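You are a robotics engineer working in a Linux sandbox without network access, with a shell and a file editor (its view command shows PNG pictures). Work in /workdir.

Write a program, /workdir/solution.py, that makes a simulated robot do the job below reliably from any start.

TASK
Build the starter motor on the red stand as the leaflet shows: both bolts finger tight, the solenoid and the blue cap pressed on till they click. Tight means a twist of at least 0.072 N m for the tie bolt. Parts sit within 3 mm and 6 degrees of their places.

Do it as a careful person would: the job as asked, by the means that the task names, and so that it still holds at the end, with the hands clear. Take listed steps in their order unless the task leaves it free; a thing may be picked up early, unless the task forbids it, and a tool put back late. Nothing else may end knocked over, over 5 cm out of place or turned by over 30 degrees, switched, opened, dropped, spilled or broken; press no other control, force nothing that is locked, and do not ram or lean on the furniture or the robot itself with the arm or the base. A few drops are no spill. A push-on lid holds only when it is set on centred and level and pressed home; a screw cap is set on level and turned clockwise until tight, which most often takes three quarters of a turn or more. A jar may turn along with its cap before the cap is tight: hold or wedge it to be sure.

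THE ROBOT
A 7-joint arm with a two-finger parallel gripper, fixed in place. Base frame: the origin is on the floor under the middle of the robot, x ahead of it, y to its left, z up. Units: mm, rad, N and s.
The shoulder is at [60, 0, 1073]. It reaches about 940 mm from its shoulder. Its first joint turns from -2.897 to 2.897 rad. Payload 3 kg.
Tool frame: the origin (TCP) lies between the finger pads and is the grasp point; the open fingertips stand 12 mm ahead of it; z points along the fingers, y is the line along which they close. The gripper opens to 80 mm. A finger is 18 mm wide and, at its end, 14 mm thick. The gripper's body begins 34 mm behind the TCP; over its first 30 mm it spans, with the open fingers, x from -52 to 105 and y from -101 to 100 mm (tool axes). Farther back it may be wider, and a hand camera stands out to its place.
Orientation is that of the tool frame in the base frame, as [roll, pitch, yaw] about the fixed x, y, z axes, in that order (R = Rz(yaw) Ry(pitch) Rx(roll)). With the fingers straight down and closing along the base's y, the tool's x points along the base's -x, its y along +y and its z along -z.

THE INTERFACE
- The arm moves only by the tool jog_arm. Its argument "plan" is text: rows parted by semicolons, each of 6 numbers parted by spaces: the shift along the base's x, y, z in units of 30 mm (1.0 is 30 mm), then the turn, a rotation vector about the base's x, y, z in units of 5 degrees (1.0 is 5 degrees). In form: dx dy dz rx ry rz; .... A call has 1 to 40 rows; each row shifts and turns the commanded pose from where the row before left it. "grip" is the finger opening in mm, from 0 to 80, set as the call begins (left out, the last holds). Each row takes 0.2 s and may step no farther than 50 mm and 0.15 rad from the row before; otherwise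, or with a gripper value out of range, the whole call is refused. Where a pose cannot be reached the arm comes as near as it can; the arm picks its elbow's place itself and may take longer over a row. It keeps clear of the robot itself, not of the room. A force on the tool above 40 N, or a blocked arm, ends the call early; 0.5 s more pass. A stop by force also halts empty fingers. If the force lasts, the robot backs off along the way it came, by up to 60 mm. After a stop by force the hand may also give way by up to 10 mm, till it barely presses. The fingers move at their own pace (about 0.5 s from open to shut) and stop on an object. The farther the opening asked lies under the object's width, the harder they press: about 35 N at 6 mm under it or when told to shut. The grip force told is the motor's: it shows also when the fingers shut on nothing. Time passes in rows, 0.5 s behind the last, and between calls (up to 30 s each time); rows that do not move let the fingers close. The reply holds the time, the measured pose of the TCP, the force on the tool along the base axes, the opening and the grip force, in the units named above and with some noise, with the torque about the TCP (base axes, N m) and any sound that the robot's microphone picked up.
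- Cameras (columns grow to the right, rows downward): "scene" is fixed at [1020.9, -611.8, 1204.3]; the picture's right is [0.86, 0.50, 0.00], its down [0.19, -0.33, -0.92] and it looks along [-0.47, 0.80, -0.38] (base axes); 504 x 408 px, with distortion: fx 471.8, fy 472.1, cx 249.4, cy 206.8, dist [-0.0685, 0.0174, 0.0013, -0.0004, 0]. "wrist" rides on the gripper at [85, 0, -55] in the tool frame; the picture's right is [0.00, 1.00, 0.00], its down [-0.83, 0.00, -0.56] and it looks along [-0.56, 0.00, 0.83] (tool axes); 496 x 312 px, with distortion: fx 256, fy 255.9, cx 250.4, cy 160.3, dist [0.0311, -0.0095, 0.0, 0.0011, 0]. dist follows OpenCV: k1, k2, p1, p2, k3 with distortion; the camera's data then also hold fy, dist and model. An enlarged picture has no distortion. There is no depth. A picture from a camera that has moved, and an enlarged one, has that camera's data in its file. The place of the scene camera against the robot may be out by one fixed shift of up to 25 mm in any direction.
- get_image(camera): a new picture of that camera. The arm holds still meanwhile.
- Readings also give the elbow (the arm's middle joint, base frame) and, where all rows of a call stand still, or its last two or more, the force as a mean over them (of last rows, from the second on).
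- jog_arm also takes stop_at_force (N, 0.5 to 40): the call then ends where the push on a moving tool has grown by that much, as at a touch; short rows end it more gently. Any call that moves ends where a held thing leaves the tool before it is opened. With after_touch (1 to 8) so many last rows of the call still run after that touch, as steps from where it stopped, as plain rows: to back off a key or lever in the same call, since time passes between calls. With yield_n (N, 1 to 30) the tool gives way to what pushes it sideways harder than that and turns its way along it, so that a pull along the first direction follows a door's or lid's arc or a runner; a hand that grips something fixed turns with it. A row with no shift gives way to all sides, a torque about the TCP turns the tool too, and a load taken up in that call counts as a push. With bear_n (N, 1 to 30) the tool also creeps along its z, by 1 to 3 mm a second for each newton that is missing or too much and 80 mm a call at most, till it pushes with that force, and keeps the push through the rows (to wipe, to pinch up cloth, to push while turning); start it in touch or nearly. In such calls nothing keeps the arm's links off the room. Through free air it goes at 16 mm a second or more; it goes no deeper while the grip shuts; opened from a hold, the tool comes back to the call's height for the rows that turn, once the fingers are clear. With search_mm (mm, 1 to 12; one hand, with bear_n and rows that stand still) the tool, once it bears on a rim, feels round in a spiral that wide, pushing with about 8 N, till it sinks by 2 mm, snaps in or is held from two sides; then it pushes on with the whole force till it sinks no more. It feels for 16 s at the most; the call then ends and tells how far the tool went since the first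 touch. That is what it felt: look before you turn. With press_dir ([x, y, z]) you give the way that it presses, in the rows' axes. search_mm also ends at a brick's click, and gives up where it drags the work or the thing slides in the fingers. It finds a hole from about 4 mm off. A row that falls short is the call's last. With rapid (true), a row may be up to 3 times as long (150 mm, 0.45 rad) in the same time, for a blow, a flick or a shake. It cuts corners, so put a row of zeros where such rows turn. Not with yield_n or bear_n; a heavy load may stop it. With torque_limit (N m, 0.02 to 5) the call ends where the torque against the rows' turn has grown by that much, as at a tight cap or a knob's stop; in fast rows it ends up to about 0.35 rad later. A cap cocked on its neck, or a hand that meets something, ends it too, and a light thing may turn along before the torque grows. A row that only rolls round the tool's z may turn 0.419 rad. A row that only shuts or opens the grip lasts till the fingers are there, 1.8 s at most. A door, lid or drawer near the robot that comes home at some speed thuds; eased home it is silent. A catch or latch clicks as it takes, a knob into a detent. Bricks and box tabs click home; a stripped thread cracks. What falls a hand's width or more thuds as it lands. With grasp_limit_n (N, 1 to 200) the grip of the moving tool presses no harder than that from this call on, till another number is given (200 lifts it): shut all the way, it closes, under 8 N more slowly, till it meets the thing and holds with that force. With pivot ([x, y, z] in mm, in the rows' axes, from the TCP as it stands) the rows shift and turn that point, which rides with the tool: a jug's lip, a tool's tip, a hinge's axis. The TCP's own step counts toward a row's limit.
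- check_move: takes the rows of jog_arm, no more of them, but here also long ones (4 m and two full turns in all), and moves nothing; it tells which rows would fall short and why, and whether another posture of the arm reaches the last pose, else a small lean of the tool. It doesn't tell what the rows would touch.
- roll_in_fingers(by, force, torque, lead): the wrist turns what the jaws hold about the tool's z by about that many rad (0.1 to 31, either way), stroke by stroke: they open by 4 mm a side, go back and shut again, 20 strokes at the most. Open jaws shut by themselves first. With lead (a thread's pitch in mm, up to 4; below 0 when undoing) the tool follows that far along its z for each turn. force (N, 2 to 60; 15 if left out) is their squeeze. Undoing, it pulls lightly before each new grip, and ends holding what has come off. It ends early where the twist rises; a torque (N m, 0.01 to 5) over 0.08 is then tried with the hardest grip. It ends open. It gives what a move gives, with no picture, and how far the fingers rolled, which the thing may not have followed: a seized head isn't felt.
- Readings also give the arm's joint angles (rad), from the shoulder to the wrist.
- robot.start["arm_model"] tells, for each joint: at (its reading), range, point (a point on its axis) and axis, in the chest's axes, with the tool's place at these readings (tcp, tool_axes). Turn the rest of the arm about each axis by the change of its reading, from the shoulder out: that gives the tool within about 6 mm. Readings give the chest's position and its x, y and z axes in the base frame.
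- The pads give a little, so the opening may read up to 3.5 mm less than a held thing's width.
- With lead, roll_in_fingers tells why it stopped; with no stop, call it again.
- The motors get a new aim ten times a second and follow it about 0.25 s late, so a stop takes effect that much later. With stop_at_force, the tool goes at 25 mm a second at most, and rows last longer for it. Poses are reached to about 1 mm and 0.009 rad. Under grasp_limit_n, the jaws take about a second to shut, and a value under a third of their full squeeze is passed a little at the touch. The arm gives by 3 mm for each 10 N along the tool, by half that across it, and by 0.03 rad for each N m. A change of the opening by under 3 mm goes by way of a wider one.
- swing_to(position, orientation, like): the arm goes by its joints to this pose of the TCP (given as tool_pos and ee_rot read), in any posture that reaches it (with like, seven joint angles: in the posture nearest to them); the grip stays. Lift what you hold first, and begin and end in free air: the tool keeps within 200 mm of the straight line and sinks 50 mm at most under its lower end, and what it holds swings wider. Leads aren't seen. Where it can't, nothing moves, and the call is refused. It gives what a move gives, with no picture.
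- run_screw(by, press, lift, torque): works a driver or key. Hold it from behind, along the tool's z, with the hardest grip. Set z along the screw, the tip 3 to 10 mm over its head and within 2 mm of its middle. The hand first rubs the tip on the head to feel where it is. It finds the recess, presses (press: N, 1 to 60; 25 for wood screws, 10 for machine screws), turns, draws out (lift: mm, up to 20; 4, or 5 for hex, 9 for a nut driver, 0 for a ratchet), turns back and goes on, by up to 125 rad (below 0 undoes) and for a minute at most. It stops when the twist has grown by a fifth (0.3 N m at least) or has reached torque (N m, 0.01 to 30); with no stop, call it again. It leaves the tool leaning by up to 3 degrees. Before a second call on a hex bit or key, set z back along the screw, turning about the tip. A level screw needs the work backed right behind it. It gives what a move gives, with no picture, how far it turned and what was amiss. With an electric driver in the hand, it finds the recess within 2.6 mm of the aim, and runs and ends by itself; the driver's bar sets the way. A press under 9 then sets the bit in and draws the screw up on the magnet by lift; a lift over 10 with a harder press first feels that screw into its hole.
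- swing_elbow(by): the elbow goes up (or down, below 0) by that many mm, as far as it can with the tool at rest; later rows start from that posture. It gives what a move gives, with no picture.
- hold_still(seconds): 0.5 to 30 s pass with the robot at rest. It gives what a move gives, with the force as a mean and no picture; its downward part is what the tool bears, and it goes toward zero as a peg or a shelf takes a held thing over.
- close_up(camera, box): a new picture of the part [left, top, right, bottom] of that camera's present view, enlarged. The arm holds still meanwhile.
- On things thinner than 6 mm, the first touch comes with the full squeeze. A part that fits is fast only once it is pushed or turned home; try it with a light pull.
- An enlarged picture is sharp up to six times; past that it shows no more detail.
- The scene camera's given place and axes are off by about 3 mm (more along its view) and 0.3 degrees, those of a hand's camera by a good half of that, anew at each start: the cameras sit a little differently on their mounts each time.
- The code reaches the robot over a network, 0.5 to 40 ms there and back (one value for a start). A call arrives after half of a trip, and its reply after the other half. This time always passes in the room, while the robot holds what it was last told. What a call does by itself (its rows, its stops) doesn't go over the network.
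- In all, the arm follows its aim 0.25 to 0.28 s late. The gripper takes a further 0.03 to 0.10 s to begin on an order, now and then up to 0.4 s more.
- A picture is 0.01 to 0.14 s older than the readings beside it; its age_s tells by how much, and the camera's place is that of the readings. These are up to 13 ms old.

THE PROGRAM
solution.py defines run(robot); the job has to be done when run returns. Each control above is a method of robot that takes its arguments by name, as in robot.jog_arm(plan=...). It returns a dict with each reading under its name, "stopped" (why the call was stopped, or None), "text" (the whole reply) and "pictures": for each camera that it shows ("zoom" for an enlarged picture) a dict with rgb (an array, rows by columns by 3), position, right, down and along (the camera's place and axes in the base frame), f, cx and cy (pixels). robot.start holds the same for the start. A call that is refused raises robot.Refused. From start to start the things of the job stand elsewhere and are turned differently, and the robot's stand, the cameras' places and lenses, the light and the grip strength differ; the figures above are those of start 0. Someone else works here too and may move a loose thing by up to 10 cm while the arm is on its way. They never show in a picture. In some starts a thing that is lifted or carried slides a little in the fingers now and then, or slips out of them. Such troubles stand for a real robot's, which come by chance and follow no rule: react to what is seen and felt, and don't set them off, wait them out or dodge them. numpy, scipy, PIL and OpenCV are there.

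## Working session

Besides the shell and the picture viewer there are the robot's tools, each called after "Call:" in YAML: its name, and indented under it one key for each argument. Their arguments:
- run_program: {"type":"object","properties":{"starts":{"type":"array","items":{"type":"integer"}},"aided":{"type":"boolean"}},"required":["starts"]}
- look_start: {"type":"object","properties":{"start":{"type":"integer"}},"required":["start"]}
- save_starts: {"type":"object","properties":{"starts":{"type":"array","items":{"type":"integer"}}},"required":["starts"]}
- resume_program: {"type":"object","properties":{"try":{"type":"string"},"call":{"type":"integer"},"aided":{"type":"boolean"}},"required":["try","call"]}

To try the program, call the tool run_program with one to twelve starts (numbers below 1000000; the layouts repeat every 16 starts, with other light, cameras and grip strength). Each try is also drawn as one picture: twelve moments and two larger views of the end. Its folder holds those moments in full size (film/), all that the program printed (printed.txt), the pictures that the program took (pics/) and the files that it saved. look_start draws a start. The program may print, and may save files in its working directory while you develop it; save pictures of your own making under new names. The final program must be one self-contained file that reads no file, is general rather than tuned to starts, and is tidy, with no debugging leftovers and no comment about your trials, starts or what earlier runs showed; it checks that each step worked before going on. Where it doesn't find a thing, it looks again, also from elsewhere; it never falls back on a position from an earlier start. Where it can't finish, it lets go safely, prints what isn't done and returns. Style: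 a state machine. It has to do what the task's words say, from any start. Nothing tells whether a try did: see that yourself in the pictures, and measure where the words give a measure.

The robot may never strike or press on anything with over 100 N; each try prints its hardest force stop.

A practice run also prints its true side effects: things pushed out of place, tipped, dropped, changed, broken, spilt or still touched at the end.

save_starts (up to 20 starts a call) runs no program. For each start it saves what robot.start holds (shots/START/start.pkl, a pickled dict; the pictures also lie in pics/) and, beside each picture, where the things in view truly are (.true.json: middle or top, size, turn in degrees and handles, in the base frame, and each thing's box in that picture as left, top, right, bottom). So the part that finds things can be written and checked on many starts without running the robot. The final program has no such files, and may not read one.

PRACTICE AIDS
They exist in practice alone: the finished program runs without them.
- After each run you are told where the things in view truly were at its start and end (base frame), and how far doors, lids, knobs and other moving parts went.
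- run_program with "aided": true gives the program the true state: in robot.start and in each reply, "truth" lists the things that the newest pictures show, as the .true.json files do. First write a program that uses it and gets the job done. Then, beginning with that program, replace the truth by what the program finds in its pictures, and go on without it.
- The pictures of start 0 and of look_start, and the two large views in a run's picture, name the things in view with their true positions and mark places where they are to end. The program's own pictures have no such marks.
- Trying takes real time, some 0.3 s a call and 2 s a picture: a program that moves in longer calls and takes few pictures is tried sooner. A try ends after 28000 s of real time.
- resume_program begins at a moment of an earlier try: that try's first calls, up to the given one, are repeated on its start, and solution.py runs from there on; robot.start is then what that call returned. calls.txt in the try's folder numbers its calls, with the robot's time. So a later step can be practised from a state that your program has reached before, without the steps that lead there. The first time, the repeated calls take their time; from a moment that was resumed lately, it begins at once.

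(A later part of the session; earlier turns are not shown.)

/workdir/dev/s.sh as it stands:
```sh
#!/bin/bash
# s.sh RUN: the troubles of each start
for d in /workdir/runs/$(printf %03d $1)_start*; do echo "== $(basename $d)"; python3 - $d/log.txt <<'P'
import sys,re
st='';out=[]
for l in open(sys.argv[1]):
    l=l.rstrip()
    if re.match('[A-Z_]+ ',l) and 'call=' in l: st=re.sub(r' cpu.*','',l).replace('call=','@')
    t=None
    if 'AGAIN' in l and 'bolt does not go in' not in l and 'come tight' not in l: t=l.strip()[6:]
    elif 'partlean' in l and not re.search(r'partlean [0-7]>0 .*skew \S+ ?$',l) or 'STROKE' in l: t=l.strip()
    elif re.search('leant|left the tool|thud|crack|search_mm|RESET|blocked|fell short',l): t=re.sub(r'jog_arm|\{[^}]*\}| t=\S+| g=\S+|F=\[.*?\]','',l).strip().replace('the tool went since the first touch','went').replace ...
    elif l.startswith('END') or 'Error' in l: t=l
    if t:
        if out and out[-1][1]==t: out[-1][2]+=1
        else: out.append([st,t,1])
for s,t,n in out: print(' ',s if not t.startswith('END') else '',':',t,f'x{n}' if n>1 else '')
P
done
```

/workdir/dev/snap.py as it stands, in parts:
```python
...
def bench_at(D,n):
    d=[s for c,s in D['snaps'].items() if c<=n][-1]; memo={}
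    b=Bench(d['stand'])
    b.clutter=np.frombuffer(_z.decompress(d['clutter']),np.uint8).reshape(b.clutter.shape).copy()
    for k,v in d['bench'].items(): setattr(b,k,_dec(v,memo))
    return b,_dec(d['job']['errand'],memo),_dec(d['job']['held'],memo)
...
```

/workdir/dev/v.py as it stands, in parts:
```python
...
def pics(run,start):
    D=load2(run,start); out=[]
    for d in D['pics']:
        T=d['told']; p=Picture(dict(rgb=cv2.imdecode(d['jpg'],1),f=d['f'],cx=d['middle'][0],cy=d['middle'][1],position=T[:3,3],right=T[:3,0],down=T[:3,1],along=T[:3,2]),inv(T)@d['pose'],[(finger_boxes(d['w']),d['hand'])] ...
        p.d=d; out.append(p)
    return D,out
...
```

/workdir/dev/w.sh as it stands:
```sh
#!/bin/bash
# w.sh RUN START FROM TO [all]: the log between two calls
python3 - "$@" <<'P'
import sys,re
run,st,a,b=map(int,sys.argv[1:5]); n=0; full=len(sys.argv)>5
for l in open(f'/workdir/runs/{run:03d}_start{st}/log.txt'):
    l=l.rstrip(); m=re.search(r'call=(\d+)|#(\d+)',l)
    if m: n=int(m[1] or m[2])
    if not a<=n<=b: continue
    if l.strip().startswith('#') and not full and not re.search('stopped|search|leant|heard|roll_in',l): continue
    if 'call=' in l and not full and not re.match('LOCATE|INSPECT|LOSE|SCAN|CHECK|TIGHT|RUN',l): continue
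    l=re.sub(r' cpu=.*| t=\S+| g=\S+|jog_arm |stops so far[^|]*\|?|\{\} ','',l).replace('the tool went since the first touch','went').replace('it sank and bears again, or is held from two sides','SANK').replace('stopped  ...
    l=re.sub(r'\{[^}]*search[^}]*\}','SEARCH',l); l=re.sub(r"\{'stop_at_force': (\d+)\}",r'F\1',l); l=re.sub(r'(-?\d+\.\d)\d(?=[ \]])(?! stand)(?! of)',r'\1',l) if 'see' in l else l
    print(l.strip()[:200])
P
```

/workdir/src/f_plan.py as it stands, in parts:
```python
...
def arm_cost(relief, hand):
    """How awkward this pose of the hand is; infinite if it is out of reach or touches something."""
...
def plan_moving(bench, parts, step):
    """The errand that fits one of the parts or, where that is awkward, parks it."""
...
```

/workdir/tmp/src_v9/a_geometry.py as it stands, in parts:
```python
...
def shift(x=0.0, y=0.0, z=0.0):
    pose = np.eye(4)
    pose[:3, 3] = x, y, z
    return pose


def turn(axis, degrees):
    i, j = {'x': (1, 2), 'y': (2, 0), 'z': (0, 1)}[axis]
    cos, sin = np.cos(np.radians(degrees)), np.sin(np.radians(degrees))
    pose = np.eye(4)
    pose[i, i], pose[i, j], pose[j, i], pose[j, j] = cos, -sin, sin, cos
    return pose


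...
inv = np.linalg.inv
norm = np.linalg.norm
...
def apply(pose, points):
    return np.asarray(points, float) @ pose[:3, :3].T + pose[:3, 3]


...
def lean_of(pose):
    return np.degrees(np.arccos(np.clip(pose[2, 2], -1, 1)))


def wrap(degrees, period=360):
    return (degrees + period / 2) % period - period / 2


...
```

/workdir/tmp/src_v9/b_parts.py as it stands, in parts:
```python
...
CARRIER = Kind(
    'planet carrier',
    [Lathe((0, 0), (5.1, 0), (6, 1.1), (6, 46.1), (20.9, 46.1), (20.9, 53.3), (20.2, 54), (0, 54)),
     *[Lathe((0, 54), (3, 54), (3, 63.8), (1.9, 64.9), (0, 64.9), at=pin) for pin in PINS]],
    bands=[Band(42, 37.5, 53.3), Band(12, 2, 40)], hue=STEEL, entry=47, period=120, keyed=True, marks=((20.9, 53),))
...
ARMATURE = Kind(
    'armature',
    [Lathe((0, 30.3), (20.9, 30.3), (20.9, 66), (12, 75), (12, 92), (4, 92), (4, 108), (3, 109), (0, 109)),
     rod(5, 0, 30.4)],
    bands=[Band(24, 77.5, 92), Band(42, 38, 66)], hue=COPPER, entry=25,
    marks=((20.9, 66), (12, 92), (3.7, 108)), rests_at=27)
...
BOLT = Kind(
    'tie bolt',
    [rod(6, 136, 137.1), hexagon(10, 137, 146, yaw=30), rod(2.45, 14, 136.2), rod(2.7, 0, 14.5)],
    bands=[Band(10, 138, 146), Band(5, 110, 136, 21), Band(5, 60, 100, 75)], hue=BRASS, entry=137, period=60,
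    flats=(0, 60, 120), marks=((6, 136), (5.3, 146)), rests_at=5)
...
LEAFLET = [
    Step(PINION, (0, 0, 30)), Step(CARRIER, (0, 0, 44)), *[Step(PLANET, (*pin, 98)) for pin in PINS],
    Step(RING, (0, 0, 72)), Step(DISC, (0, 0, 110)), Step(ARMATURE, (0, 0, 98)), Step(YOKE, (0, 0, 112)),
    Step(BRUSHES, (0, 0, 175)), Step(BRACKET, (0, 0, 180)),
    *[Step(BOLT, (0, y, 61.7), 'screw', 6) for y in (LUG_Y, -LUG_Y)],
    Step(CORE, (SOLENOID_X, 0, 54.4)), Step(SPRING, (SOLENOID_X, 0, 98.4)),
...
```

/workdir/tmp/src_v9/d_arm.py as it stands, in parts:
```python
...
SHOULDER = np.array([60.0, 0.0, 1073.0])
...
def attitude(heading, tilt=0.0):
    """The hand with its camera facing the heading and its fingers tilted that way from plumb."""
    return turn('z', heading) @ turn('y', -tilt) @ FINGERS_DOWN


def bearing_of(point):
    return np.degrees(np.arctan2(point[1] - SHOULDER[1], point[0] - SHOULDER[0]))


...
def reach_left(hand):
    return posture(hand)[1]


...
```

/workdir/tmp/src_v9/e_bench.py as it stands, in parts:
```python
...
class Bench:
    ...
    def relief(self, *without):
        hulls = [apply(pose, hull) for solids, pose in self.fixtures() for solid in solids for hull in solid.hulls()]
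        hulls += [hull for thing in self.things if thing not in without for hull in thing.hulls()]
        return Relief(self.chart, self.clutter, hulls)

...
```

Call:
run_program:
  starts: [158,159,160,161,162,163,164,165,166,167]

```text
start 158: the program ran to its end; ended at 1671 s after 616 calls; force stops 0; side effects: none; picture: runs/042_start158/film.png
truly, at the start (base frame, mm): pinion drive middle [503.0, 213.0, 770.0], turned -41.0 degrees; planet carrier middle [514.0, 117.0, 772.0], turned -121.0 degrees; planet gear middle [564.0, 206.0, 746.0], turned 60.0 degrees; planet gear middle [536.0, 277.0, 746.0], turned 28.0 degrees; ring gear middle [467.0, -317.0, 762.0], turned 143.0 degrees; bearing disc middle [427.0, -224.0, 746.0], turned -119.0 degrees; rewound armature middle [694.0, 370.0, 822.0], turned -90.0 degrees; field yoke middle [681.0, -175.0, 774.0], turned 47.0 degrees; brush ring middle [769.0, 52.0, 748.0], turned -48.0 degrees; rear bracket middle [525.0, -158.0, 754.0], turned -165.0 degrees; solenoid core middle [468.0, -10.0, 768.0], turned 11.0 degrees; return spring middle [647.0, 290.0, 802.0], turned -111.0 degrees; tie bolt middle [696.0, 314.0, 818.0], turned -90.0 degrees; tie bolt middle [696.0, 266.0, 818.0], turned -90.0 degrees; solenoid can middle [775.0, -145.0, 781.0], turned 10.0 degrees; dust cap middle [710.0, -344.0, 747.0], turned 59.0 degrees
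truly, at the end (base frame, mm): ring gear middle [629.0, 85.0, 834.0], turned -126.0 degrees; field yoke middle [630.0, 85.0, 886.0], turned 77.0 degrees; rear bracket middle [630.0, 84.0, 934.0], turned -90.0 degrees; tie bolt middle [593.0, 85.0, 875.0], turned -155.0 degrees; tie bolt middle [667.0, 85.0, 875.0], turned -65.0 degrees; solenoid can middle [630.0, 29.0, 853.0], turned 90.0 degrees; dust cap middle [630.0, 84.0, 945.0], turned 105.0 degrees; leaflet middle [953.0, 16.0, 873.0], turned -96.0 degrees
The starter motor is built.

start 159: the program ran to its end; ended at 2131 s after 782 calls; force stops 1, the hardest at 40 N; side effects: none; picture: runs/042_start159/film.png
truly, at the start (base frame, mm): pinion drive middle [825.0, 156.0, 770.0], turned -158.0 degrees; planet carrier middle [558.0, 32.0, 772.0], turned -12.0 degrees; planet gear middle [568.0, 165.0, 746.0], turned -144.0 degrees; planet gear middle [790.0, 56.0, 746.0], turned -83.0 degrees; planet gear middle [797.0, 96.0, 746.0], turned 174.0 degrees; ring gear middle [523.0, -157.0, 762.0], turned 119.0 degrees; bearing disc middle [766.0, -188.0, 746.0], turned 168.0 degrees; rewound armature middle [744.0, 320.0, 822.0], turned -90.0 degrees; field yoke middle [663.0, 131.0, 774.0], turned -152.0 degrees; brush ring middle [801.0, -15.0, 748.0], turned -169.0 degrees; rear bracket middle [674.0, -204.0, 754.0], turned 166.0 degrees; solenoid core middle [798.0, -328.0, 768.0], turned 89.0 degrees; return spring middle [715.0, 252.0, 802.0], turned -76.0 degrees; tie bolt middle [745.0, 265.0, 818.0], turned -90.0 degrees; tie bolt middle [745.0, 217.0, 818.0], turned -90.0 degrees; solenoid can middle [638.0, -392.0, 781.0], turned 98.0 degrees
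truly, at the end (base frame, mm): ring gear middle [680.0, 35.0, 834.0], turned 132.0 degrees; field yoke middle [680.0, 36.0, 886.0], turned 179.0 degrees; rear bracket middle [680.0, 35.0, 934.0], turned 90.0 degrees; tie bolt middle [643.0, 35.0, 875.0], turned -86.0 degrees; tie bolt middle [717.0, 35.0, 875.0], turned -83.0 degrees; solenoid can middle [680.0, -21.0, 853.0], turned 90.0 degrees; dust cap middle [680.0, 35.0, 946.0], turned 74.0 degrees; leaflet middle [979.0, 20.0, 873.0], turned -90.0 degrees
The starter motor is built.

start 160: the program ran to its end; ended at 1947 s after 702 calls; force stops 0; side effects: none; picture: runs/042_start160/film.png
truly, at the start (base frame, mm): pinion drive middle [521.0, 564.0, 770.0], turned 33.0 degrees; planet carrier middle [702.0, 354.0, 772.0], turned 89.0 degrees; planet gear middle [311.0, 397.0, 746.0], turned -3.0 degrees; planet gear middle [369.0, 411.0, 746.0], turned -31.0 degrees; planet gear middle [597.0, 437.0, 746.0], turned 140.0 degrees; ring gear middle [549.0, 135.0, 762.0], turned -98.0 degrees; bearing disc middle [843.0, 70.0, 746.0], turned 44.0 degrees; rewound armature middle [441.0, 540.0, 822.0], turned -45.0 degrees; field yoke middle [927.0, -75.0, 774.0], turned -42.0 degrees; brush ring middle [774.0, -116.0, 748.0], turned -85.0 degrees; rear bracket middle [660.0, -25.0, 754.0], turned 113.0 degrees; solenoid core middle [571.0, -1.0, 768.0], turned 48.0 degrees; return spring middle [449.0, 456.0, 802.0], turned -57.0 degrees; tie bolt middle [482.0, 502.0, 818.0], turned -45.0 degrees; tie bolt middle [516.0, 468.0, 818.0], turned -45.0 degrees; solenoid can middle [709.0, 171.0, 781.0], turned -82.0 degrees
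truly, at the end (base frame, mm): ring gear middle [598.0, 293.0, 834.0], turned -69.0 degrees; field yoke middle [598.0, 294.0, 886.0], turned -42.0 degrees; rear bracket middle [598.0, 294.0, 934.0], turned 135.0 degrees; tie bolt middle [571.0, 267.0, 875.0], turned -65.0 degrees; tie bolt middle [624.0, 320.0, 875.0], turned -80.0 degrees; solenoid can middle [637.0, 254.0, 853.0], turned -45.0 degrees; dust cap middle [598.0, 294.0, 945.0], turned 89.0 degrees; leaflet middle [869.0, 400.0, 873.0], turned -44.0 degrees
The starter motor is built.

start 161: the program ran to its end; ended at 1609 s after 630 calls; force stops 0; side effects: none; picture: runs/042_start161/film.png
truly, at the start (base frame, mm): pinion drive middle [506.0, 253.0, 770.0], turned 87.0 degrees; planet carrier middle [625.0, 257.0, 772.0], turned 18.0 degrees; planet gear middle [589.0, 323.0, 746.0], turned -98.0 degrees; planet gear middle [521.0, 71.0, 746.0], turned 21.0 degrees; planet gear middle [508.0, 187.0, 746.0], turned -126.0 degrees; ring gear middle [815.0, -188.0, 762.0], turned -11.0 degrees; bearing disc middle [777.0, -49.0, 746.0], turned 155.0 degrees; rewound armature middle [744.0, 370.0, 822.0], turned -90.0 degrees; field yoke middle [674.0, -83.0, 774.0], turned -163.0 degrees; brush ring middle [502.0, -115.0, 748.0], turned 74.0 degrees; rear bracket middle [794.0, 160.0, 754.0], turned -131.0 degrees; solenoid core middle [581.0, -34.0, 768.0], turned -176.0 degrees; return spring middle [679.0, 278.0, 802.0], turned -103.0 degrees; tie bolt middle [745.0, 315.0, 818.0], turned -90.0 degrees; tie bolt middle [745.0, 267.0, 818.0], turned -90.0 degrees; solenoid can middle [543.0, -314.0, 781.0], turned 89.0 degrees
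truly, at the end (base frame, mm): ring gear middle [680.0, 85.0, 834.0], turned 18.0 degrees; field yoke middle [680.0, 85.0, 886.0], turned 137.0 degrees; rear bracket middle [679.0, 85.0, 934.0], turned -91.0 degrees; tie bolt middle [643.0, 85.0, 875.0], turned -74.0 degrees; tie bolt middle [717.0, 85.0, 875.0], turned -87.0 degrees; solenoid can middle [680.0, 29.0, 853.0], turned 90.0 degrees; dust cap middle [679.0, 85.0, 945.0], turned -97.0 degrees; leaflet middle [968.0, 62.0, 873.0], turned -90.0 degrees
The starter motor is built.

start 162: the program ran to its end; ended at 1561 s after 575 calls; force stops 0; side effects: none; picture: runs/042_start162/film.png
truly, at the start (base frame, mm): pinion drive middle [318.0, 823.0, 770.0], turned 123.0 degrees; planet carrier middle [321.0, 536.0, 772.0], turned -86.0 degrees; planet gear middle [219.0, 855.0, 746.0], turned -172.0 degrees; planet gear middle [183.0, 550.0, 746.0], turned -83.0 degrees; planet gear middle [421.0, 622.0, 746.0], turned 137.0 degrees; ring gear middle [745.0, 205.0, 762.0], turned -45.0 degrees; bearing disc middle [559.0, 244.0, 746.0], turned -137.0 degrees; rewound armature middle [300.0, 752.0, 822.0], turned -45.0 degrees; field yoke middle [501.0, 653.0, 774.0], turned 109.0 degrees; brush ring middle [722.0, 481.0, 748.0], turned -54.0 degrees; rear bracket middle [594.0, 328.0, 754.0], turned -133.0 degrees; solenoid core middle [562.0, 558.0, 768.0], turned -165.0 degrees; return spring middle [339.0, 654.0, 802.0], turned -41.0 degrees; tie bolt middle [340.0, 714.0, 818.0], turned -45.0 degrees; tie bolt middle [374.0, 680.0, 818.0], turned -45.0 degrees; solenoid can middle [686.0, 270.0, 781.0], turned -129.0 degrees
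truly, at the end (base frame, mm): ring gear middle [456.0, 505.0, 834.0], turned 30.0 degrees; field yoke middle [456.0, 505.0, 886.0], turned 169.0 degrees; rear bracket middle [456.0, 505.0, 934.0], turned -45.0 degrees; tie bolt middle [430.0, 479.0, 875.0], turned -48.0 degrees; tie bolt middle [482.0, 532.0, 875.0], turned -78.0 degrees; solenoid can middle [496.0, 466.0, 853.0], turned -45.0 degrees; dust cap middle [456.0, 505.0, 945.0], turned -40.0 degrees; leaflet middle [725.0, 715.0, 873.0], turned -43.0 degrees
The starter motor is built.

start 163: the program ran to its end; ended at 1611 s after 615 calls; force stops 0; side effects: none; picture: runs/042_start163/film.png
truly, at the start (base frame, mm): pinion drive middle [481.0, 631.0, 770.0], turned 116.0 degrees; planet carrier middle [353.0, 402.0, 772.0], turned 96.0 degrees; planet gear middle [288.0, 515.0, 746.0], turned 59.0 degrees; planet gear middle [344.0, 480.0, 746.0], turned -13.0 degrees; planet gear middle [238.0, 531.0, 746.0], turned 47.0 degrees; ring gear middle [459.0, 328.0, 762.0], turned 19.0 degrees; bearing disc middle [787.0, 332.0, 746.0], turned 79.0 degrees; rewound armature middle [335.0, 717.0, 822.0], turned -45.0 degrees; field yoke middle [705.0, 411.0, 774.0], turned 107.0 degrees; brush ring middle [723.0, 36.0, 748.0], turned 132.0 degrees; rear bracket middle [585.0, 573.0, 754.0], turned -86.0 degrees; solenoid core middle [563.0, 309.0, 768.0], turned -146.0 degrees; return spring middle [368.0, 642.0, 802.0], turned -33.0 degrees; tie bolt middle [376.0, 679.0, 818.0], turned -45.0 degrees; tie bolt middle [410.0, 645.0, 818.0], turned -45.0 degrees; solenoid can middle [688.0, 152.0, 781.0], turned 114.0 degrees
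truly, at the end (base frame, mm): ring gear middle [492.0, 470.0, 834.0], turned 65.0 degrees; field yoke middle [492.0, 470.0, 886.0], turned 108.0 degrees; rear bracket middle [491.0, 471.0, 934.0], turned -45.0 degrees; tie bolt middle [465.0, 444.0, 875.0], turned -32.0 degrees; tie bolt middle [518.0, 496.0, 875.0], turned -62.0 degrees; solenoid can middle [531.0, 431.0, 853.0], turned 134.0 degrees; dust cap middle [491.0, 470.0, 946.0], turned 150.0 degrees; leaflet middle [749.0, 684.0, 873.0], turned -41.0 degrees
The starter motor is built.

start 164: the program ran to its end; ended at 1571 s after 608 calls; force stops 0; side effects: none; picture: runs/042_start164/film.png
truly, at the start (base frame, mm): pinion drive middle [279.0, 438.0, 770.0], turned 33.0 degrees; planet carrier middle [109.0, 668.0, 772.0], turned -124.0 degrees; planet gear middle [192.0, 336.0, 746.0], turned 162.0 degrees; planet gear middle [242.0, 394.0, 746.0], turned 163.0 degrees; ring gear middle [555.0, 389.0, 762.0], turned 144.0 degrees; bearing disc middle [485.0, 235.0, 746.0], turned 152.0 degrees; rewound armature middle [229.0, 682.0, 822.0], turned -45.0 degrees; field yoke middle [519.0, 477.0, 774.0], turned -45.0 degrees; brush ring middle [626.0, 46.0, 748.0], turned 52.0 degrees; rear bracket middle [320.0, 257.0, 754.0], turned -49.0 degrees; solenoid core middle [522.0, 309.0, 768.0], turned 20.0 degrees; tie bolt middle [270.0, 643.0, 818.0], turned -45.0 degrees; tie bolt middle [303.0, 610.0, 818.0], turned -45.0 degrees; solenoid can middle [516.0, 112.0, 781.0], turned -178.0 degrees; dust cap middle [654.0, 183.0, 747.0], turned -26.0 degrees
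truly, at the end (base frame, mm): ring gear middle [385.0, 435.0, 834.0], turned 99.0 degrees; field yoke middle [386.0, 435.0, 886.0], turned -29.0 degrees; rear bracket middle [385.0, 435.0, 934.0], turned -46.0 degrees; tie bolt middle [359.0, 409.0, 875.0], turned -85.0 degrees; tie bolt middle [412.0, 461.0, 875.0], turned -56.0 degrees; solenoid can middle [425.0, 395.0, 853.0], turned 135.0 degrees; dust cap middle [386.0, 435.0, 946.0], turned 20.0 degrees; leaflet middle [652.0, 616.0, 873.0], turned -48.0 degrees
truly, parts that move: tool box lid turns from 0 (shut) to 105 (open) degrees: -0 at the start, -0 to -0 on the way, -0 at the end
The starter motor is built.

start 165: the program ran to its end; ended at 1865 s after 687 calls; force stops 0; side effects: none; picture: runs/042_start165/film.png
truly, at the start (base frame, mm): pinion drive middle [492.0, 548.0, 770.0], turned -24.0 degrees; planet carrier middle [424.0, 611.0, 772.0], turned -52.0 degrees; planet gear middle [201.0, 415.0, 746.0], turned 132.0 degrees; planet gear middle [205.0, 520.0, 746.0], turned -41.0 degrees; planet gear middle [348.0, 730.0, 746.0], turned 37.0 degrees; ring gear middle [296.0, 314.0, 762.0], turned 138.0 degrees; bearing disc middle [540.0, 34.0, 746.0], turned 113.0 degrees; rewound armature middle [264.0, 646.0, 822.0], turned -45.0 degrees; field yoke middle [810.0, 342.0, 774.0], turned -63.0 degrees; brush ring middle [786.0, 146.0, 748.0], turned -16.0 degrees; rear bracket middle [551.0, 271.0, 754.0], turned 137.0 degrees; solenoid core middle [418.0, 244.0, 768.0], turned 153.0 degrees; return spring middle [287.0, 530.0, 802.0], turned -34.0 degrees; tie bolt middle [305.0, 608.0, 818.0], turned -45.0 degrees; tie bolt middle [339.0, 574.0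, 818.0], turned -45.0 degrees; solenoid can middle [656.0, 43.0, 781.0], turned 100.0 degrees
truly, at the end (base frame, mm): ring gear middle [421.0, 399.0, 834.0], turned 138.0 degrees; field yoke middle [421.0, 400.0, 886.0], turned -33.0 degrees; rear bracket middle [421.0, 400.0, 934.0], turned 135.0 degrees; tie bolt middle [395.0, 373.0, 875.0], turned -38.0 degrees; tie bolt middle [447.0, 426.0, 875.0], turned -35.0 degrees; solenoid can middle [460.0, 360.0, 853.0], turned 135.0 degrees; dust cap middle [421.0, 400.0, 946.0], turned 83.0 degrees; leaflet middle [660.0, 591.0, 873.0], turned -46.0 degrees
The starter motor is built.

start 166: the program ran to its end; ended at 1506 s after 569 calls; force stops 0; side effects: none; picture: runs/042_start166/film.png
truly, at the start (base frame, mm): pinion drive middle [629.0, 257.0, 770.0], turned 146.0 degrees; planet carrier middle [651.0, -198.0, 772.0], turned -148.0 degrees; planet gear middle [569.0, 251.0, 746.0], turned -93.0 degrees; planet gear middle [553.0, -158.0, 746.0], turned 93.0 degrees; planet gear middle [834.0, -20.0, 746.0], turned -6.0 degrees; ring gear middle [511.0, -398.0, 762.0], turned 23.0 degrees; bearing disc middle [696.0, -530.0, 746.0], turned 164.0 degrees; rewound armature middle [744.0, 220.0, 822.0], turned -90.0 degrees; field yoke middle [766.0, -228.0, 774.0], turned 38.0 degrees; brush ring middle [706.0, -362.0, 748.0], turned -149.0 degrees; rear bracket middle [823.0, -437.0, 754.0], turned 166.0 degrees; solenoid core middle [559.0, -217.0, 768.0], turned 17.0 degrees; return spring middle [705.0, 120.0, 802.0], turned -82.0 degrees; tie bolt middle [746.0, 164.0, 818.0], turned -90.0 degrees; tie bolt middle [746.0, 116.0, 818.0], turned -90.0 degrees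; solenoid can middle [610.0, -522.0, 781.0], turned 53.0 degrees
truly, at the end (base frame, mm): ring gear middle [680.0, -65.0, 834.0], turned 98.0 degrees; field yoke middle [679.0, -65.0, 886.0], turned 98.0 degrees; rear bracket middle [680.0, -65.0, 934.0], turned -90.0 degrees; tie bolt middle [643.0, -65.0, 875.0], turned -92.0 degrees; tie bolt middle [717.0, -65.0, 875.0], turned -164.0 degrees; solenoid can middle [680.0, -121.0, 853.0], turned 91.0 degrees; dust cap middle [680.0, -65.0, 945.0], turned -89.0 degrees; leaflet middle [981.0, -106.0, 873.0], turned -83.0 degrees
The starter motor is built.

start 167: the program ran to its end; ended at 338 s after 136 calls; force stops 0; side effects: none; picture: runs/042_start167/film.png
truly, at the start (base frame, mm): pinion drive middle [182.0, 517.0, 770.0], turned -2.0 degrees; planet carrier middle [413.0, 752.0, 772.0], turned 170.0 degrees; planet gear middle [168.0, 611.0, 746.0], turned 85.0 degrees; planet gear middle [556.0, 629.0, 746.0], turned 163.0 degrees; planet gear middle [337.0, 599.0, 746.0], turned -46.0 degrees; ring gear middle [537.0, 334.0, 762.0], turned 3.0 degrees; bearing disc middle [649.0, 256.0, 746.0], turned -95.0 degrees; rewound armature middle [264.0, 788.0, 822.0], turned -45.0 degrees; field yoke middle [398.0, 409.0, 774.0], turned 38.0 degrees; brush ring middle [288.0, 555.0, 748.0], turned -137.0 degrees; rear bracket middle [604.0, 151.0, 754.0], turned -119.0 degrees; solenoid core middle [793.0, 238.0, 768.0], turned 65.0 degrees; return spring middle [293.0, 716.0, 802.0], turned -40.0 degrees; tie bolt middle [305.0, 750.0, 818.0], turned -45.0 degrees; tie bolt middle [339.0, 716.0, 818.0], turned -45.0 degrees; solenoid can middle [677.0, 438.0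, 781.0], turned -170.0 degrees
truly, at the end (base frame, mm): pinion drive middle [421.0, 541.0, 800.0], turned 73.0 degrees; planet carrier middle [396.0, 840.0, 756.0], turned -113.0 degrees; planet gear middle [168.0, 611.0, 746.0], turned 85.0 degrees; planet gear middle [556.0, 629.0, 746.0], turned 163.0 degrees; planet gear middle [337.0, 599.0, 746.0], turned -46.0 degrees; ring gear middle [537.0, 334.0, 762.0], turned 3.0 degrees; bearing disc middle [649.0, 256.0, 746.0], turned -95.0 degrees; rewound armature middle [264.0, 788.0, 822.0], turned -45.0 degrees; field yoke middle [398.0, 409.0, 774.0], turned 38.0 degrees; brush ring middle [288.0, 555.0, 748.0], turned -137.0 degrees; rear bracket middle [604.0, 151.0, 754.0], turned -119.0 degrees; solenoid core middle [793.0, 238.0, 768.0], turned 65.0 degrees; return spring middle [293.0, 716.0, 802.0], turned -40.0 degrees; tie bolt middle [305.0, 750.0, 818.0], turned -45.0 degrees; tie bolt middle [339.0, 716.0, 818.0], turned -45.0 degrees; solenoid can middle [677.0, 438.0, 781.0], turned -170.0 degrees
Stopped at the planet carrier: the hand cannot get at the part.
Not done: planet carrier, planet gear, planet gear, planet gear, ring gear, bearing disc, armature, field yoke, brush ring, rear bracket, tie bolt, tie bolt, solenoid core, return spring, solenoid can, blue cap
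```

```bash
cd /workdir; dev/s.sh 42 | cut -c1-220
```

```text
== 042_start158
  APPROACH planet gear @176 : armature cost 28.8 tilt 0 lean 0>0 partlean 0>0 w24 z90 open 38.0 skew 0,0 PARK 
  INSERT armature @275 : #283  4  p=[629.4, 86.5, 956.6]  w=23.3 went: [0.7, 2.8, -0.6] 
  INSERT armature @275 : the part would not go in 
   : END left=0 call=616 cpu=240 real=1759 
== 042_start159
  APPROACH ring gear @198 : brush ring cost 37.0 tilt 0 lean 0>0 partlean 0>0 w47 z18 open 61.0 skew 0,0 PARK 
  APPROACH ring gear @215 : the part was not where it had been seen 
  LOSE ring gear @220 : the part was lost 
  CARRY rear bracket @357 : #358  26  p=[638.1, -121.0, 842.3]  w=0.1 stopped in row 12: the held thing left the tool; RESET 
  LOSE rear bracket @358 : the part was lost 
  TAKE tie bolt @408 : #411  2  p=[746.6, 215.5, 895.0]  w=9.0 stops so far: 1, the hardest at 40 N | stopped in row 1: the force on the tool passed its limit at 40 N (the readings are from aft 
  CARRY solenoid core @579 : #580  39  p=[682.6, -70.6, 873.6]  w=0.1 stops so far: 1, the hardest at 40 N | stopped in row 35: the held thing left the tool; RESET 
  LOSE solenoid core @580 : the part was lost 
  APPROACH solenoid core @605 : solenoid core cost 16.7 tilt 50 lean 41>50 partlean 91>0 w22 z41 open 36.0 skew 0,0 
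  CARRY solenoid core @612 : #613  36  p=[599.5, -47.3, 873.7]  w=0.1 stops so far: 1, the hardest at 40 N | stopped in row 28: the held thing left the tool; RESET 
  LOSE solenoid core @613 : the part was lost 
  APPROACH solenoid core @637 : solenoid core cost 28.8 tilt 90 lean 1>0 partlean 91>90 w22 z5 open 36.0 skew 0,0 PARK 
  LOSE solenoid core @654 : the part was lost 
  APPROACH solenoid core @664 : solenoid core cost 35.8 tilt 75 lean 17>75 partlean 89>0 w22 z44 open 36.0 skew 0,0 
  INSPECT solenoid can @725 : the part does not sit right 
   : END left=0 call=782 cpu=396 real=2060 
== 042_start160
  CARRY planet carrier @108 : #109  14  p=[669.1, 336.7, 894.0]  w=0.0 stopped in row 10: the held thing left the tool; RESET 
  LOSE planet carrier @109 : the part was lost 
  APPROACH planet carrier @132 : planet carrier cost 41.5 tilt 50 lean 30>50 partlean 71>0 w42 z58 open 48.0 skew 0,0 
  CARRY planet carrier @139 : #140  34  p=[701.5, 339.2, 903.3]  w=0.0 stopped in row 15: the held thing left the tool; RESET 
  LOSE planet carrier @140 : the part was lost 
  APPROACH planet carrier @170 : planet carrier cost 43.9 tilt 65 lean 11>11 partlean 72>72 w12 z32 open 26.0 skew 0,0 PARK 
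  LOSE planet carrier @188 : the part was lost 
  APPROACH planet carrier @198 : planet carrier cost 19.0 tilt 30 lean 42>30 partlean 72>0 w42 z52 open 56.0 skew 0,0 
  CARRY armature @340 : #341  34  p=[421.9, 375.4, 851.8]  w=0.0 stopped in row 19: the held thing left the tool; RESET 
  LOSE armature @341 : the part was lost 
  APPROACH armature @363 : armature cost 18.5 tilt 55 lean 36>55 partlean 90>0 w24 z92 open 38.0 skew 0,0 
   : END left=0 call=702 cpu=347 real=2036 
== 042_start161
  FIND_STAND pinion drive @2 : the red stand was not found 
  APPROACH blue cap @567 : the part was not where it had been seen 
  LOSE blue cap @572 : the part was lost 
   : END left=0 call=630 cpu=206 real=1669 
== 042_start162
  APPROACH rear bracket @305 : the part was not where it had been seen 
  LOSE rear bracket @310 : the part was lost 
   : END left=0 call=575 cpu=246 real=1547 
== 042_start163
  APPROACH planet gear @143 : the part was not where it had been seen 
  LOSE planet gear @148 : the part was lost 
   : END left=0 call=615 cpu=216 real=1566 
== 042_start164
  CARRY brush ring @298 : #299  40  p=[594.3, 220.2, 792.0]  w=0.1 stopped in row 14: the held thing left the tool; RESET 
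  LOSE brush ring @299 : the part was lost 
   : END left=0 call=608 cpu=210 real=1492 
== 042_start165
  APPROACH planet gear @179 : armature cost 28.9 tilt 0 lean 1>0 partlean 1>0 w24 z90 open 38.0 skew 0,0 PARK 
  BACK_OFF planet gear @210 : the part could not be gripped 
  LOSE planet gear @215 : the part was lost 
   : END left=0 call=687 cpu=337 real=1947 
== 042_start166
  INSERT planet gear @154 : #159  4  p=[674.6, -50.4, 854.5]  w=16.2 went: [0.5, 2.1, -1.5] 
   : END left=0 call=569 cpu=180 real=1614 
== 042_start167
  APPROACH planet carrier @102 : the part was not where it had been seen 
  LOSE planet carrier @107 : the part was lost 
   : END left=16 call=136 cpu=183 real=740 
```

View /workdir/runs/042_start167/film.png

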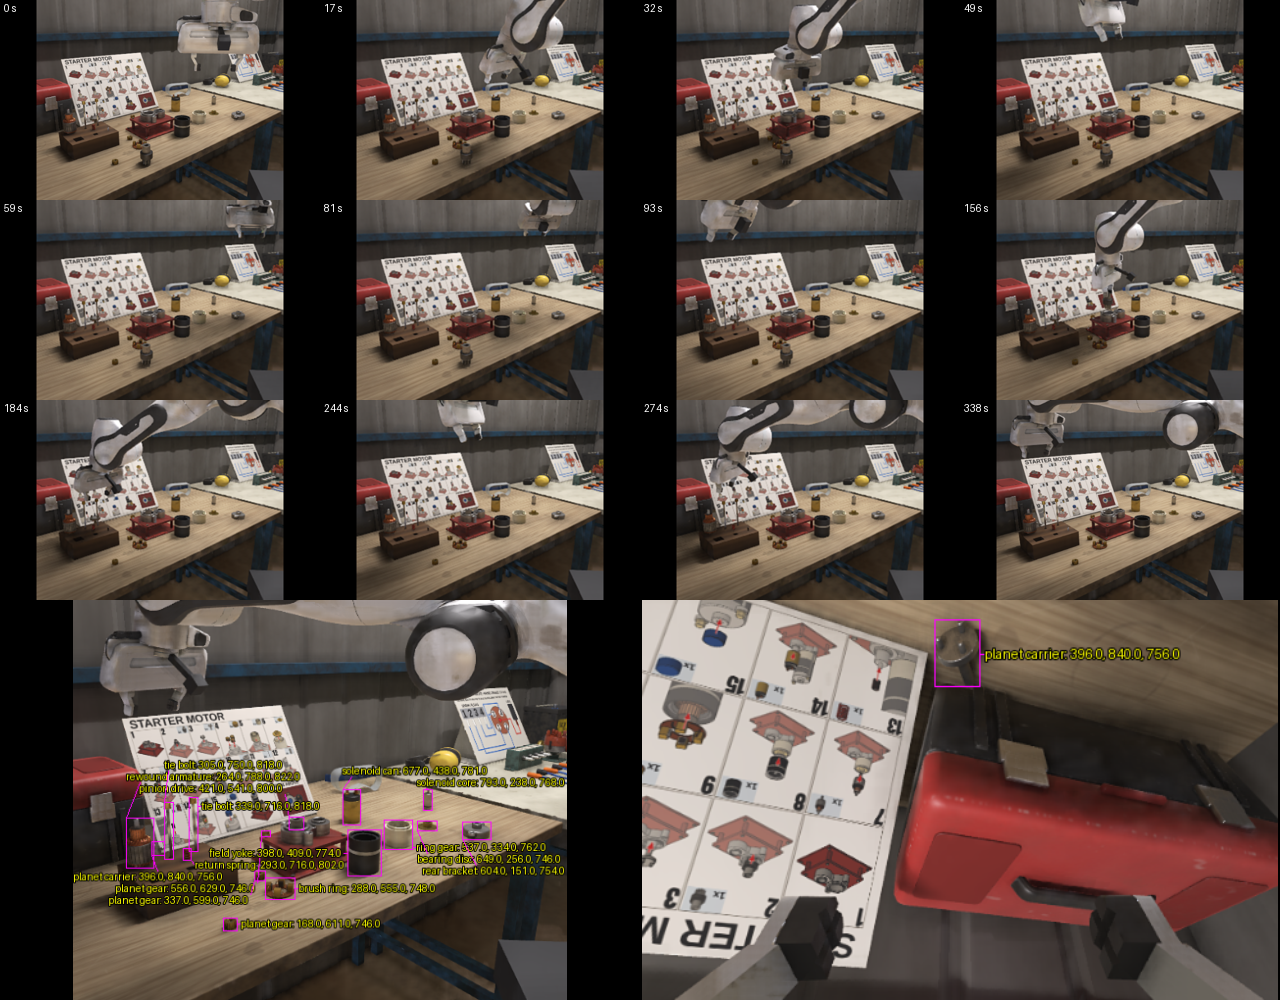

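```bash
cd /workdir; dev/w.sh 42 167 95 140 | cut -c1-230 | tail -50; cat dev/snap.py; cat dev/p7.py | head -40
```

```text
INSPECT pinion drive call=96
see [10, 11] 0.72 stand[-0.0 0.7 29.5 0.0 -0.0 74.9]
LOCATE planet carrier call=100
see [12] 0.62 stand[-155.1 144.3 0.0 0.0 0.0 -144.2]
planet carrier cost 19.0 tilt 10 lean 10>10 partlean 0>0 w42 z57 open 56.0 skew 0,0
see [13] -0.01 stand[-155.0 144.3 -0.0 0.0 0.0 -144.3]
AGAIN the part was not where it had been seen
LOCATE planet carrier call=104
see [14] 0.05 stand[-156.9 139.8 0.0 0.0 -0.0 -101.8]
LOSE planet carrier call=107
best 14 99.00 stand[-155.10 144.30 0.00 0.00 0.00 -144.29] lean 0 of 1.50/0
AGAIN the part was lost
best 14 99.00 stand[-155.10 144.30 0.00 0.00 0.00 -144.29] lean 0 of 1.50/0
best 16 0.01 stand[-127.43 222.99 55.90 -72.22 25.17 124.65] lean 74 of 0.01/120 0.00/0 -0.00/119 -0.07/120
best 16 1.50 stand[0.00 -0.00 67.50 0.00 0.00 -120.00] lean 0 of
best 18 0.13 stand[-29.18 -2.83 83.75 14.63 -14.29 58.49] lean 20 of 0.00/54 0.00/0 -0.03/81 -0.09/83
SCAN planet carrier call=115
leads [(99.0, [-155, 144, 32], 0), (6.59, [-225, 175, 35], 0), (1.62, [-175, 70, 145], 0), (1.5, [0, 0, 100], 0), (0.86, [-170, 140, 35], 0)]
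best 18 6.59 stand[-225.00 175.00 2.55 0.00 0.00 44.90] lean 0 of 1.62/0
best 20 0.40 stand[-245.74 218.71 6.32 68.87 -22.28 43.70] lean 71 of 0.34/69 0.26/69 0.11/91 0.00/0
best 22 0.46 stand[-245.96 219.82 5.42 69.70 -24.20 43.55] lean 72 of 0.37/71 0.25/80 0.18/66 0.00/0
best 22 0.46 stand[-246.01 219.93 5.34 69.84 -24.22 43.51] lean 72 of
from lib import *
import zlib as _z
_src=open('t_log.py').read()
exec("def _enc"+_src.split("def _enc")[1].split("def _snap")[0])
exec("def _unpack"+_src.split("def _unpack")[1].split("_fs=")[0])
def bench_at(D,n):
    d=[s for c,s in D['snaps'].items() if c<=n][-1]; memo={}
    b=Bench(d['stand'])
    b.clutter=np.frombuffer(_z.decompress(d['clutter']),np.uint8).reshape(b.clutter.shape).copy()
    for k,v in d['bench'].items(): setattr(b,k,_dec(v,memo))
    return b,_dec(d['job']['errand'],memo),_dec(d['job']['held'],memo)
def outlook_pics(D): return [_unpack(p) for h,t,p in D['outlooks']]
unpack=_unpack
from p1 import *
def bend(hand):
    w,_=posture(hand); return np.degrees(np.arctan2(w[:3,2]@hand[:3,2],-w[:3,0]@hand[:3,2]))
for l in map(int,sys.argv[1:]):
    b=first_bench(l); out=''
    for i,st in enumerate(LEAFLET):
        if i>=13 and i<16:
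            e=plan_step(b,st); t=e.part
            h0,h1=t.pose@e.grip@e.skew,e.place@e.grip
            t0=time.time(); R=low_route(b,h0,shift(z=st.kind.entry+8)@h1,t,inv(e.grip))
            out+=f' | {st.kind.name[-6:]} c{e.cost:.0f} lean {180-lean_of(h0):.0f} bend {bend(h0):.0f}>{bend(h1):.0f} min {min(map(bend,R)):.0f} top {max((r@inv(e.grip))[2,3] for r in R)-b.height:.0f} n{len(R)} {time.time()-t0:.1f}s'+('' if e.final else ' PARK')
        t=next(t for t in b.loose if t.kind is st.kind)
        t.pose=b.stand@shift(*st.seat); b.loose.remove(t); b.fitted.append(t)
    print(l,out,flush=True)
```

```bash
cd /workdir/dev; cat v.py | head -30; cat > r1.py <<'E'
from v import *
from snap import bench_at
import time
run,st,n=map(int,sys.argv[1:4])
D,P=pics(run,st)
b,e,_=bench_at(D,n)
part=[t for t in b.loose if t.kind is e.part.kind][0] if len(sys.argv)<5 else e.part
print(part.middle, apply(inv(b.stand),part.middle), norm((part.middle-SHOULDER)[:2]), lean_of(part.pose))
R=b.relief()
img=cv2.applyColorMap(np.clip(R.layers[...,0],0,255).astype(np.uint8),cv2.COLORMAP_JET)
c=apply(inv(b.chart.frame),part.middle)[:2].astype(int)
sub=img[max(c[1]-250,0):c[1]+150,max(c[0]-250,0):c[0]+250][::-1]
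cv2.imwrite('/workdir/tmp/m.png',cv2.resize(sub,None,fx=2,fy=2,interpolation=cv2.INTER_NEAREST))
E
python3 r1.py 42 167 136
```

```text
"""v.py RUN START pic numbers... [-r raw] : pictures with fitted outlines"""
from lib import *
def pics(run,start):
    D=load2(run,start); out=[]
    for d in D['pics']:
        T=d['told']; p=Picture(dict(rgb=cv2.imdecode(d['jpg'],1),f=d['f'],cx=d['middle'][0],cy=d['middle'][1],position=T[:3,3],right=T[:3,0],down=T[:3,1],along=T[:3,2]),inv(T)@d['pose'],[(finger_boxes(d['w']),d['hand'])] if d['hand'] is not None else [])
        p.d=d; out.append(p)
    return D,out
KN={k.name:k for k in (*KINDS,BOLT_HEAD)}
def sol(n): return KN[n].solids if n in KN else STAND
if __name__=='__main__':
    a=sys.argv[1:]; raw='-r' in a; big='-b' in a; a=[int(x) for x in a if x not in('-r','-b')]
    D,P=pics(a[0],a[1]); sel=a[2:]
    ims=[overlay(P[i],[] if raw else [(sol(n),T) for n,T in P[i].d['fits'][-1:]],2 if big else 1,gap=1.2) for i in sel]
    mont(ims,min(len(ims),2 if big else 3 if len(ims)<10 else 4),labels=[f"{i} {P[i].d['state']}" for i in sel])Traceback (most recent call last):
  File "/workdir/dev/r1.py", line 7, in <module>
    part=[t for t in b.loose if t.kind is e.part.kind][0] if len(sys.argv)<5 else e.part
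                                          ^^^^^^^^^^^
AttributeError: 'NoneType' object has no attribute 'kind'
```

View /workdir/tmp/m.png

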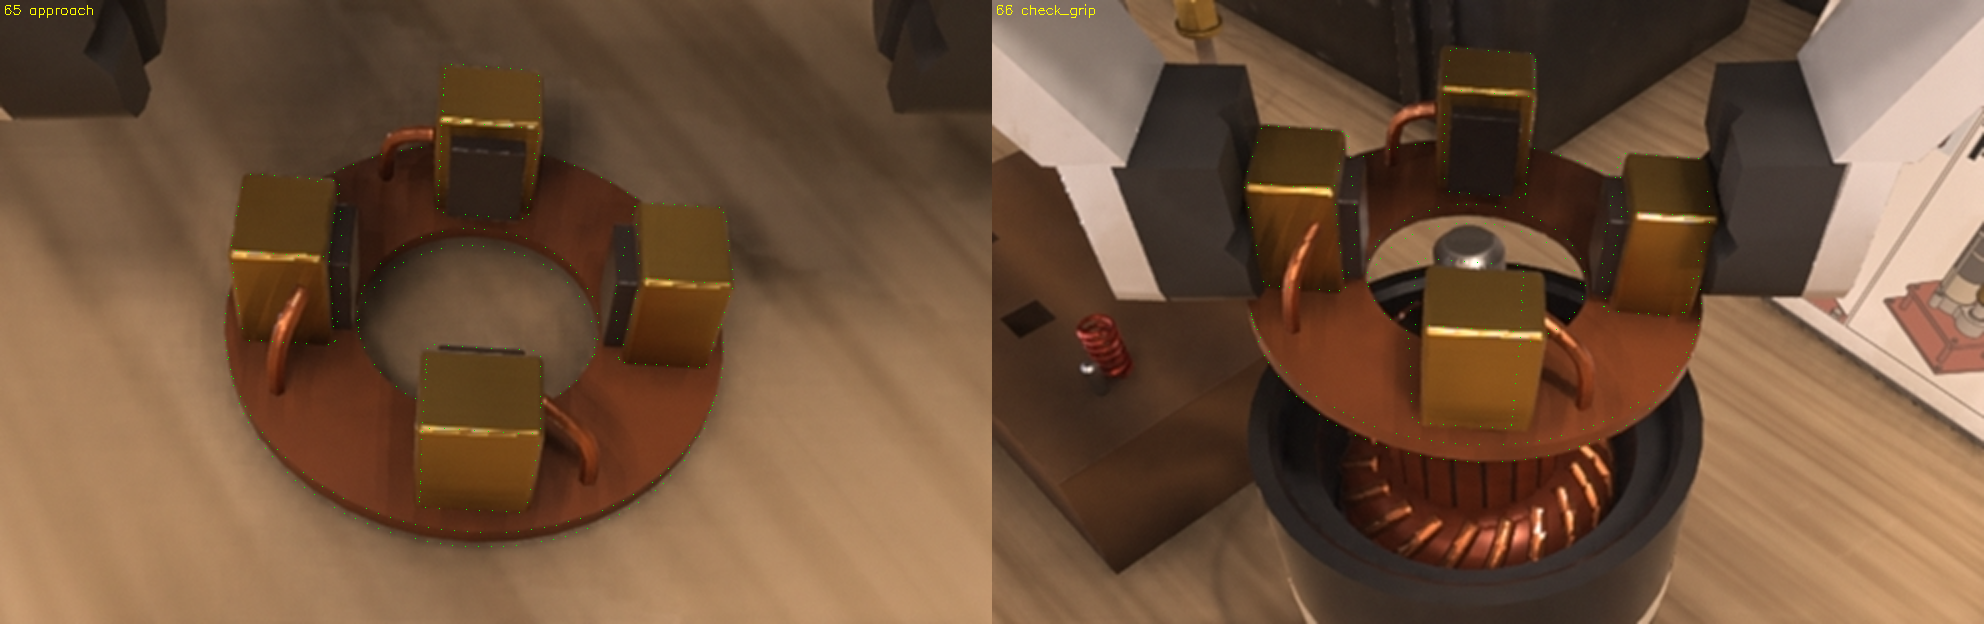

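```bash
cd /workdir/dev; sed -i 's/^part=.*/part=[t for t in b.loose if t.kind is LEAFLET[len(b.fitted)].kind][0]/' r1.py; python3 r1.py 42 167 136; cp ../tmp/m.png ../tmp/m2.png; python3 v.py 42 167 12 13 19 20 21 22
```

```text
[396.06 840.64 755.15] [-228.37  194.68   15.54] 905.328022152037 71.6797190271319
```

View /workdir/tmp/m2.png

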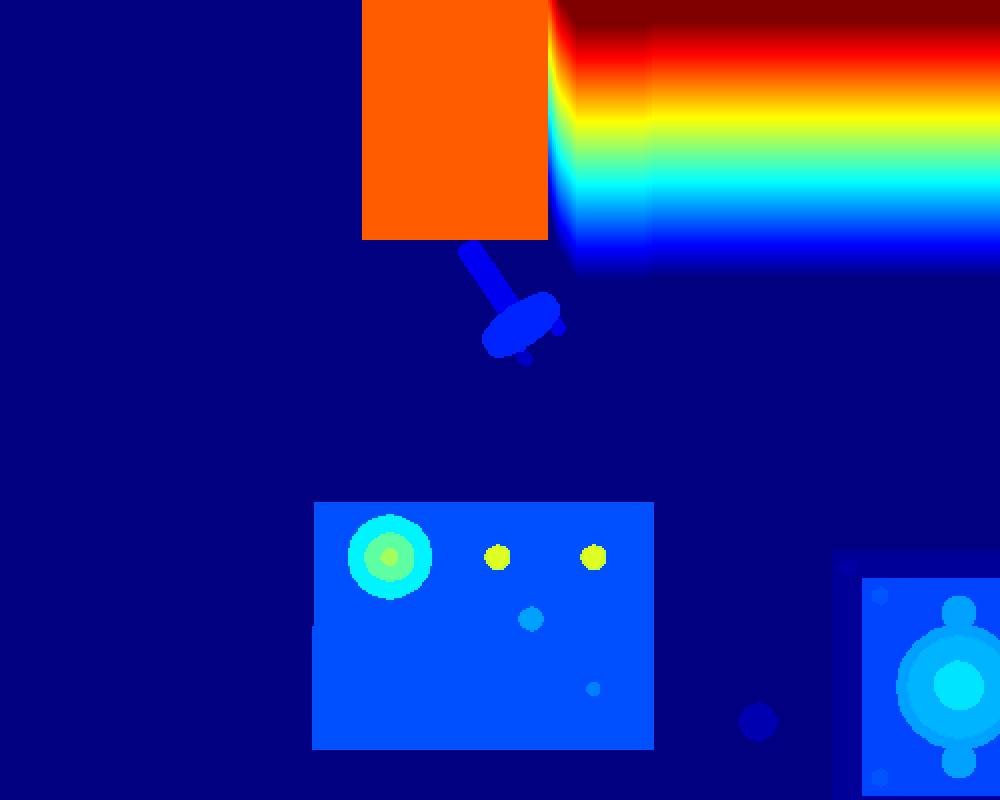

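View /workdir/tmp/m.png

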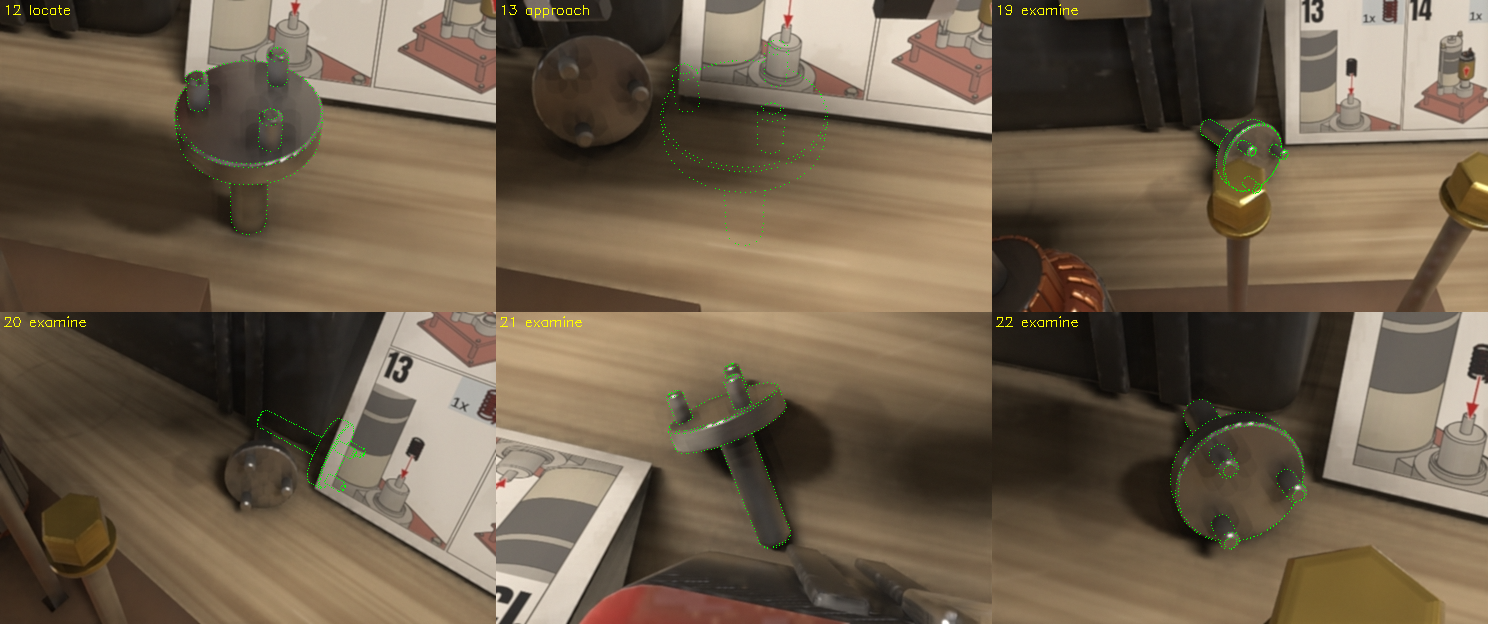

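```bash
cd /workdir/dev; cat > r2.py <<'E'
from v import *
from snap import bench_at
import time
D,P=pics(42,167)
b,e,_=bench_at(D,136)
part=[t for t in b.loose if t.kind is CARRIER][0]
def scan(b,label):
    R=b.relief(part); out=[]
    spot=apply(part.pose,(0,0,50))+(0,0,15)
    for h,t,r in itertools.product(range(0,360,10),range(-60,61,10),range(-40,41,10)):
        hand=shift(*spot)@attitude(h,t)@turn('x',r)
        c=arm_cost(R,hand)
        if c<np.inf: out.append((round(c),round(wrap(h-bearing_of(spot))),t,r,round(reach_left(hand))))
    print(label,len(out),sorted(out)[:12])
scan(b,'all')
c=copy.copy(b); c.loose=[t for t in b.loose if t.kind is not ARMATURE]; scan(c,'no armature')
c.loose=[t for t in b.loose if t.kind is not BOLT]; scan(c,'no bolts'); t0=time.time(); e=plan_moving(c,[part],LEAFLET[1]); print(e.cost,e.final,e.anyhow,time.time()-t0)
E
python3 r2.py
```

```text
all 0 []
no armature 0 []
no bolts 2 [(35, 132, -30, 30, 1), (43, 152, -40, 30, 1)]
inf False False 21.72984552383423
```

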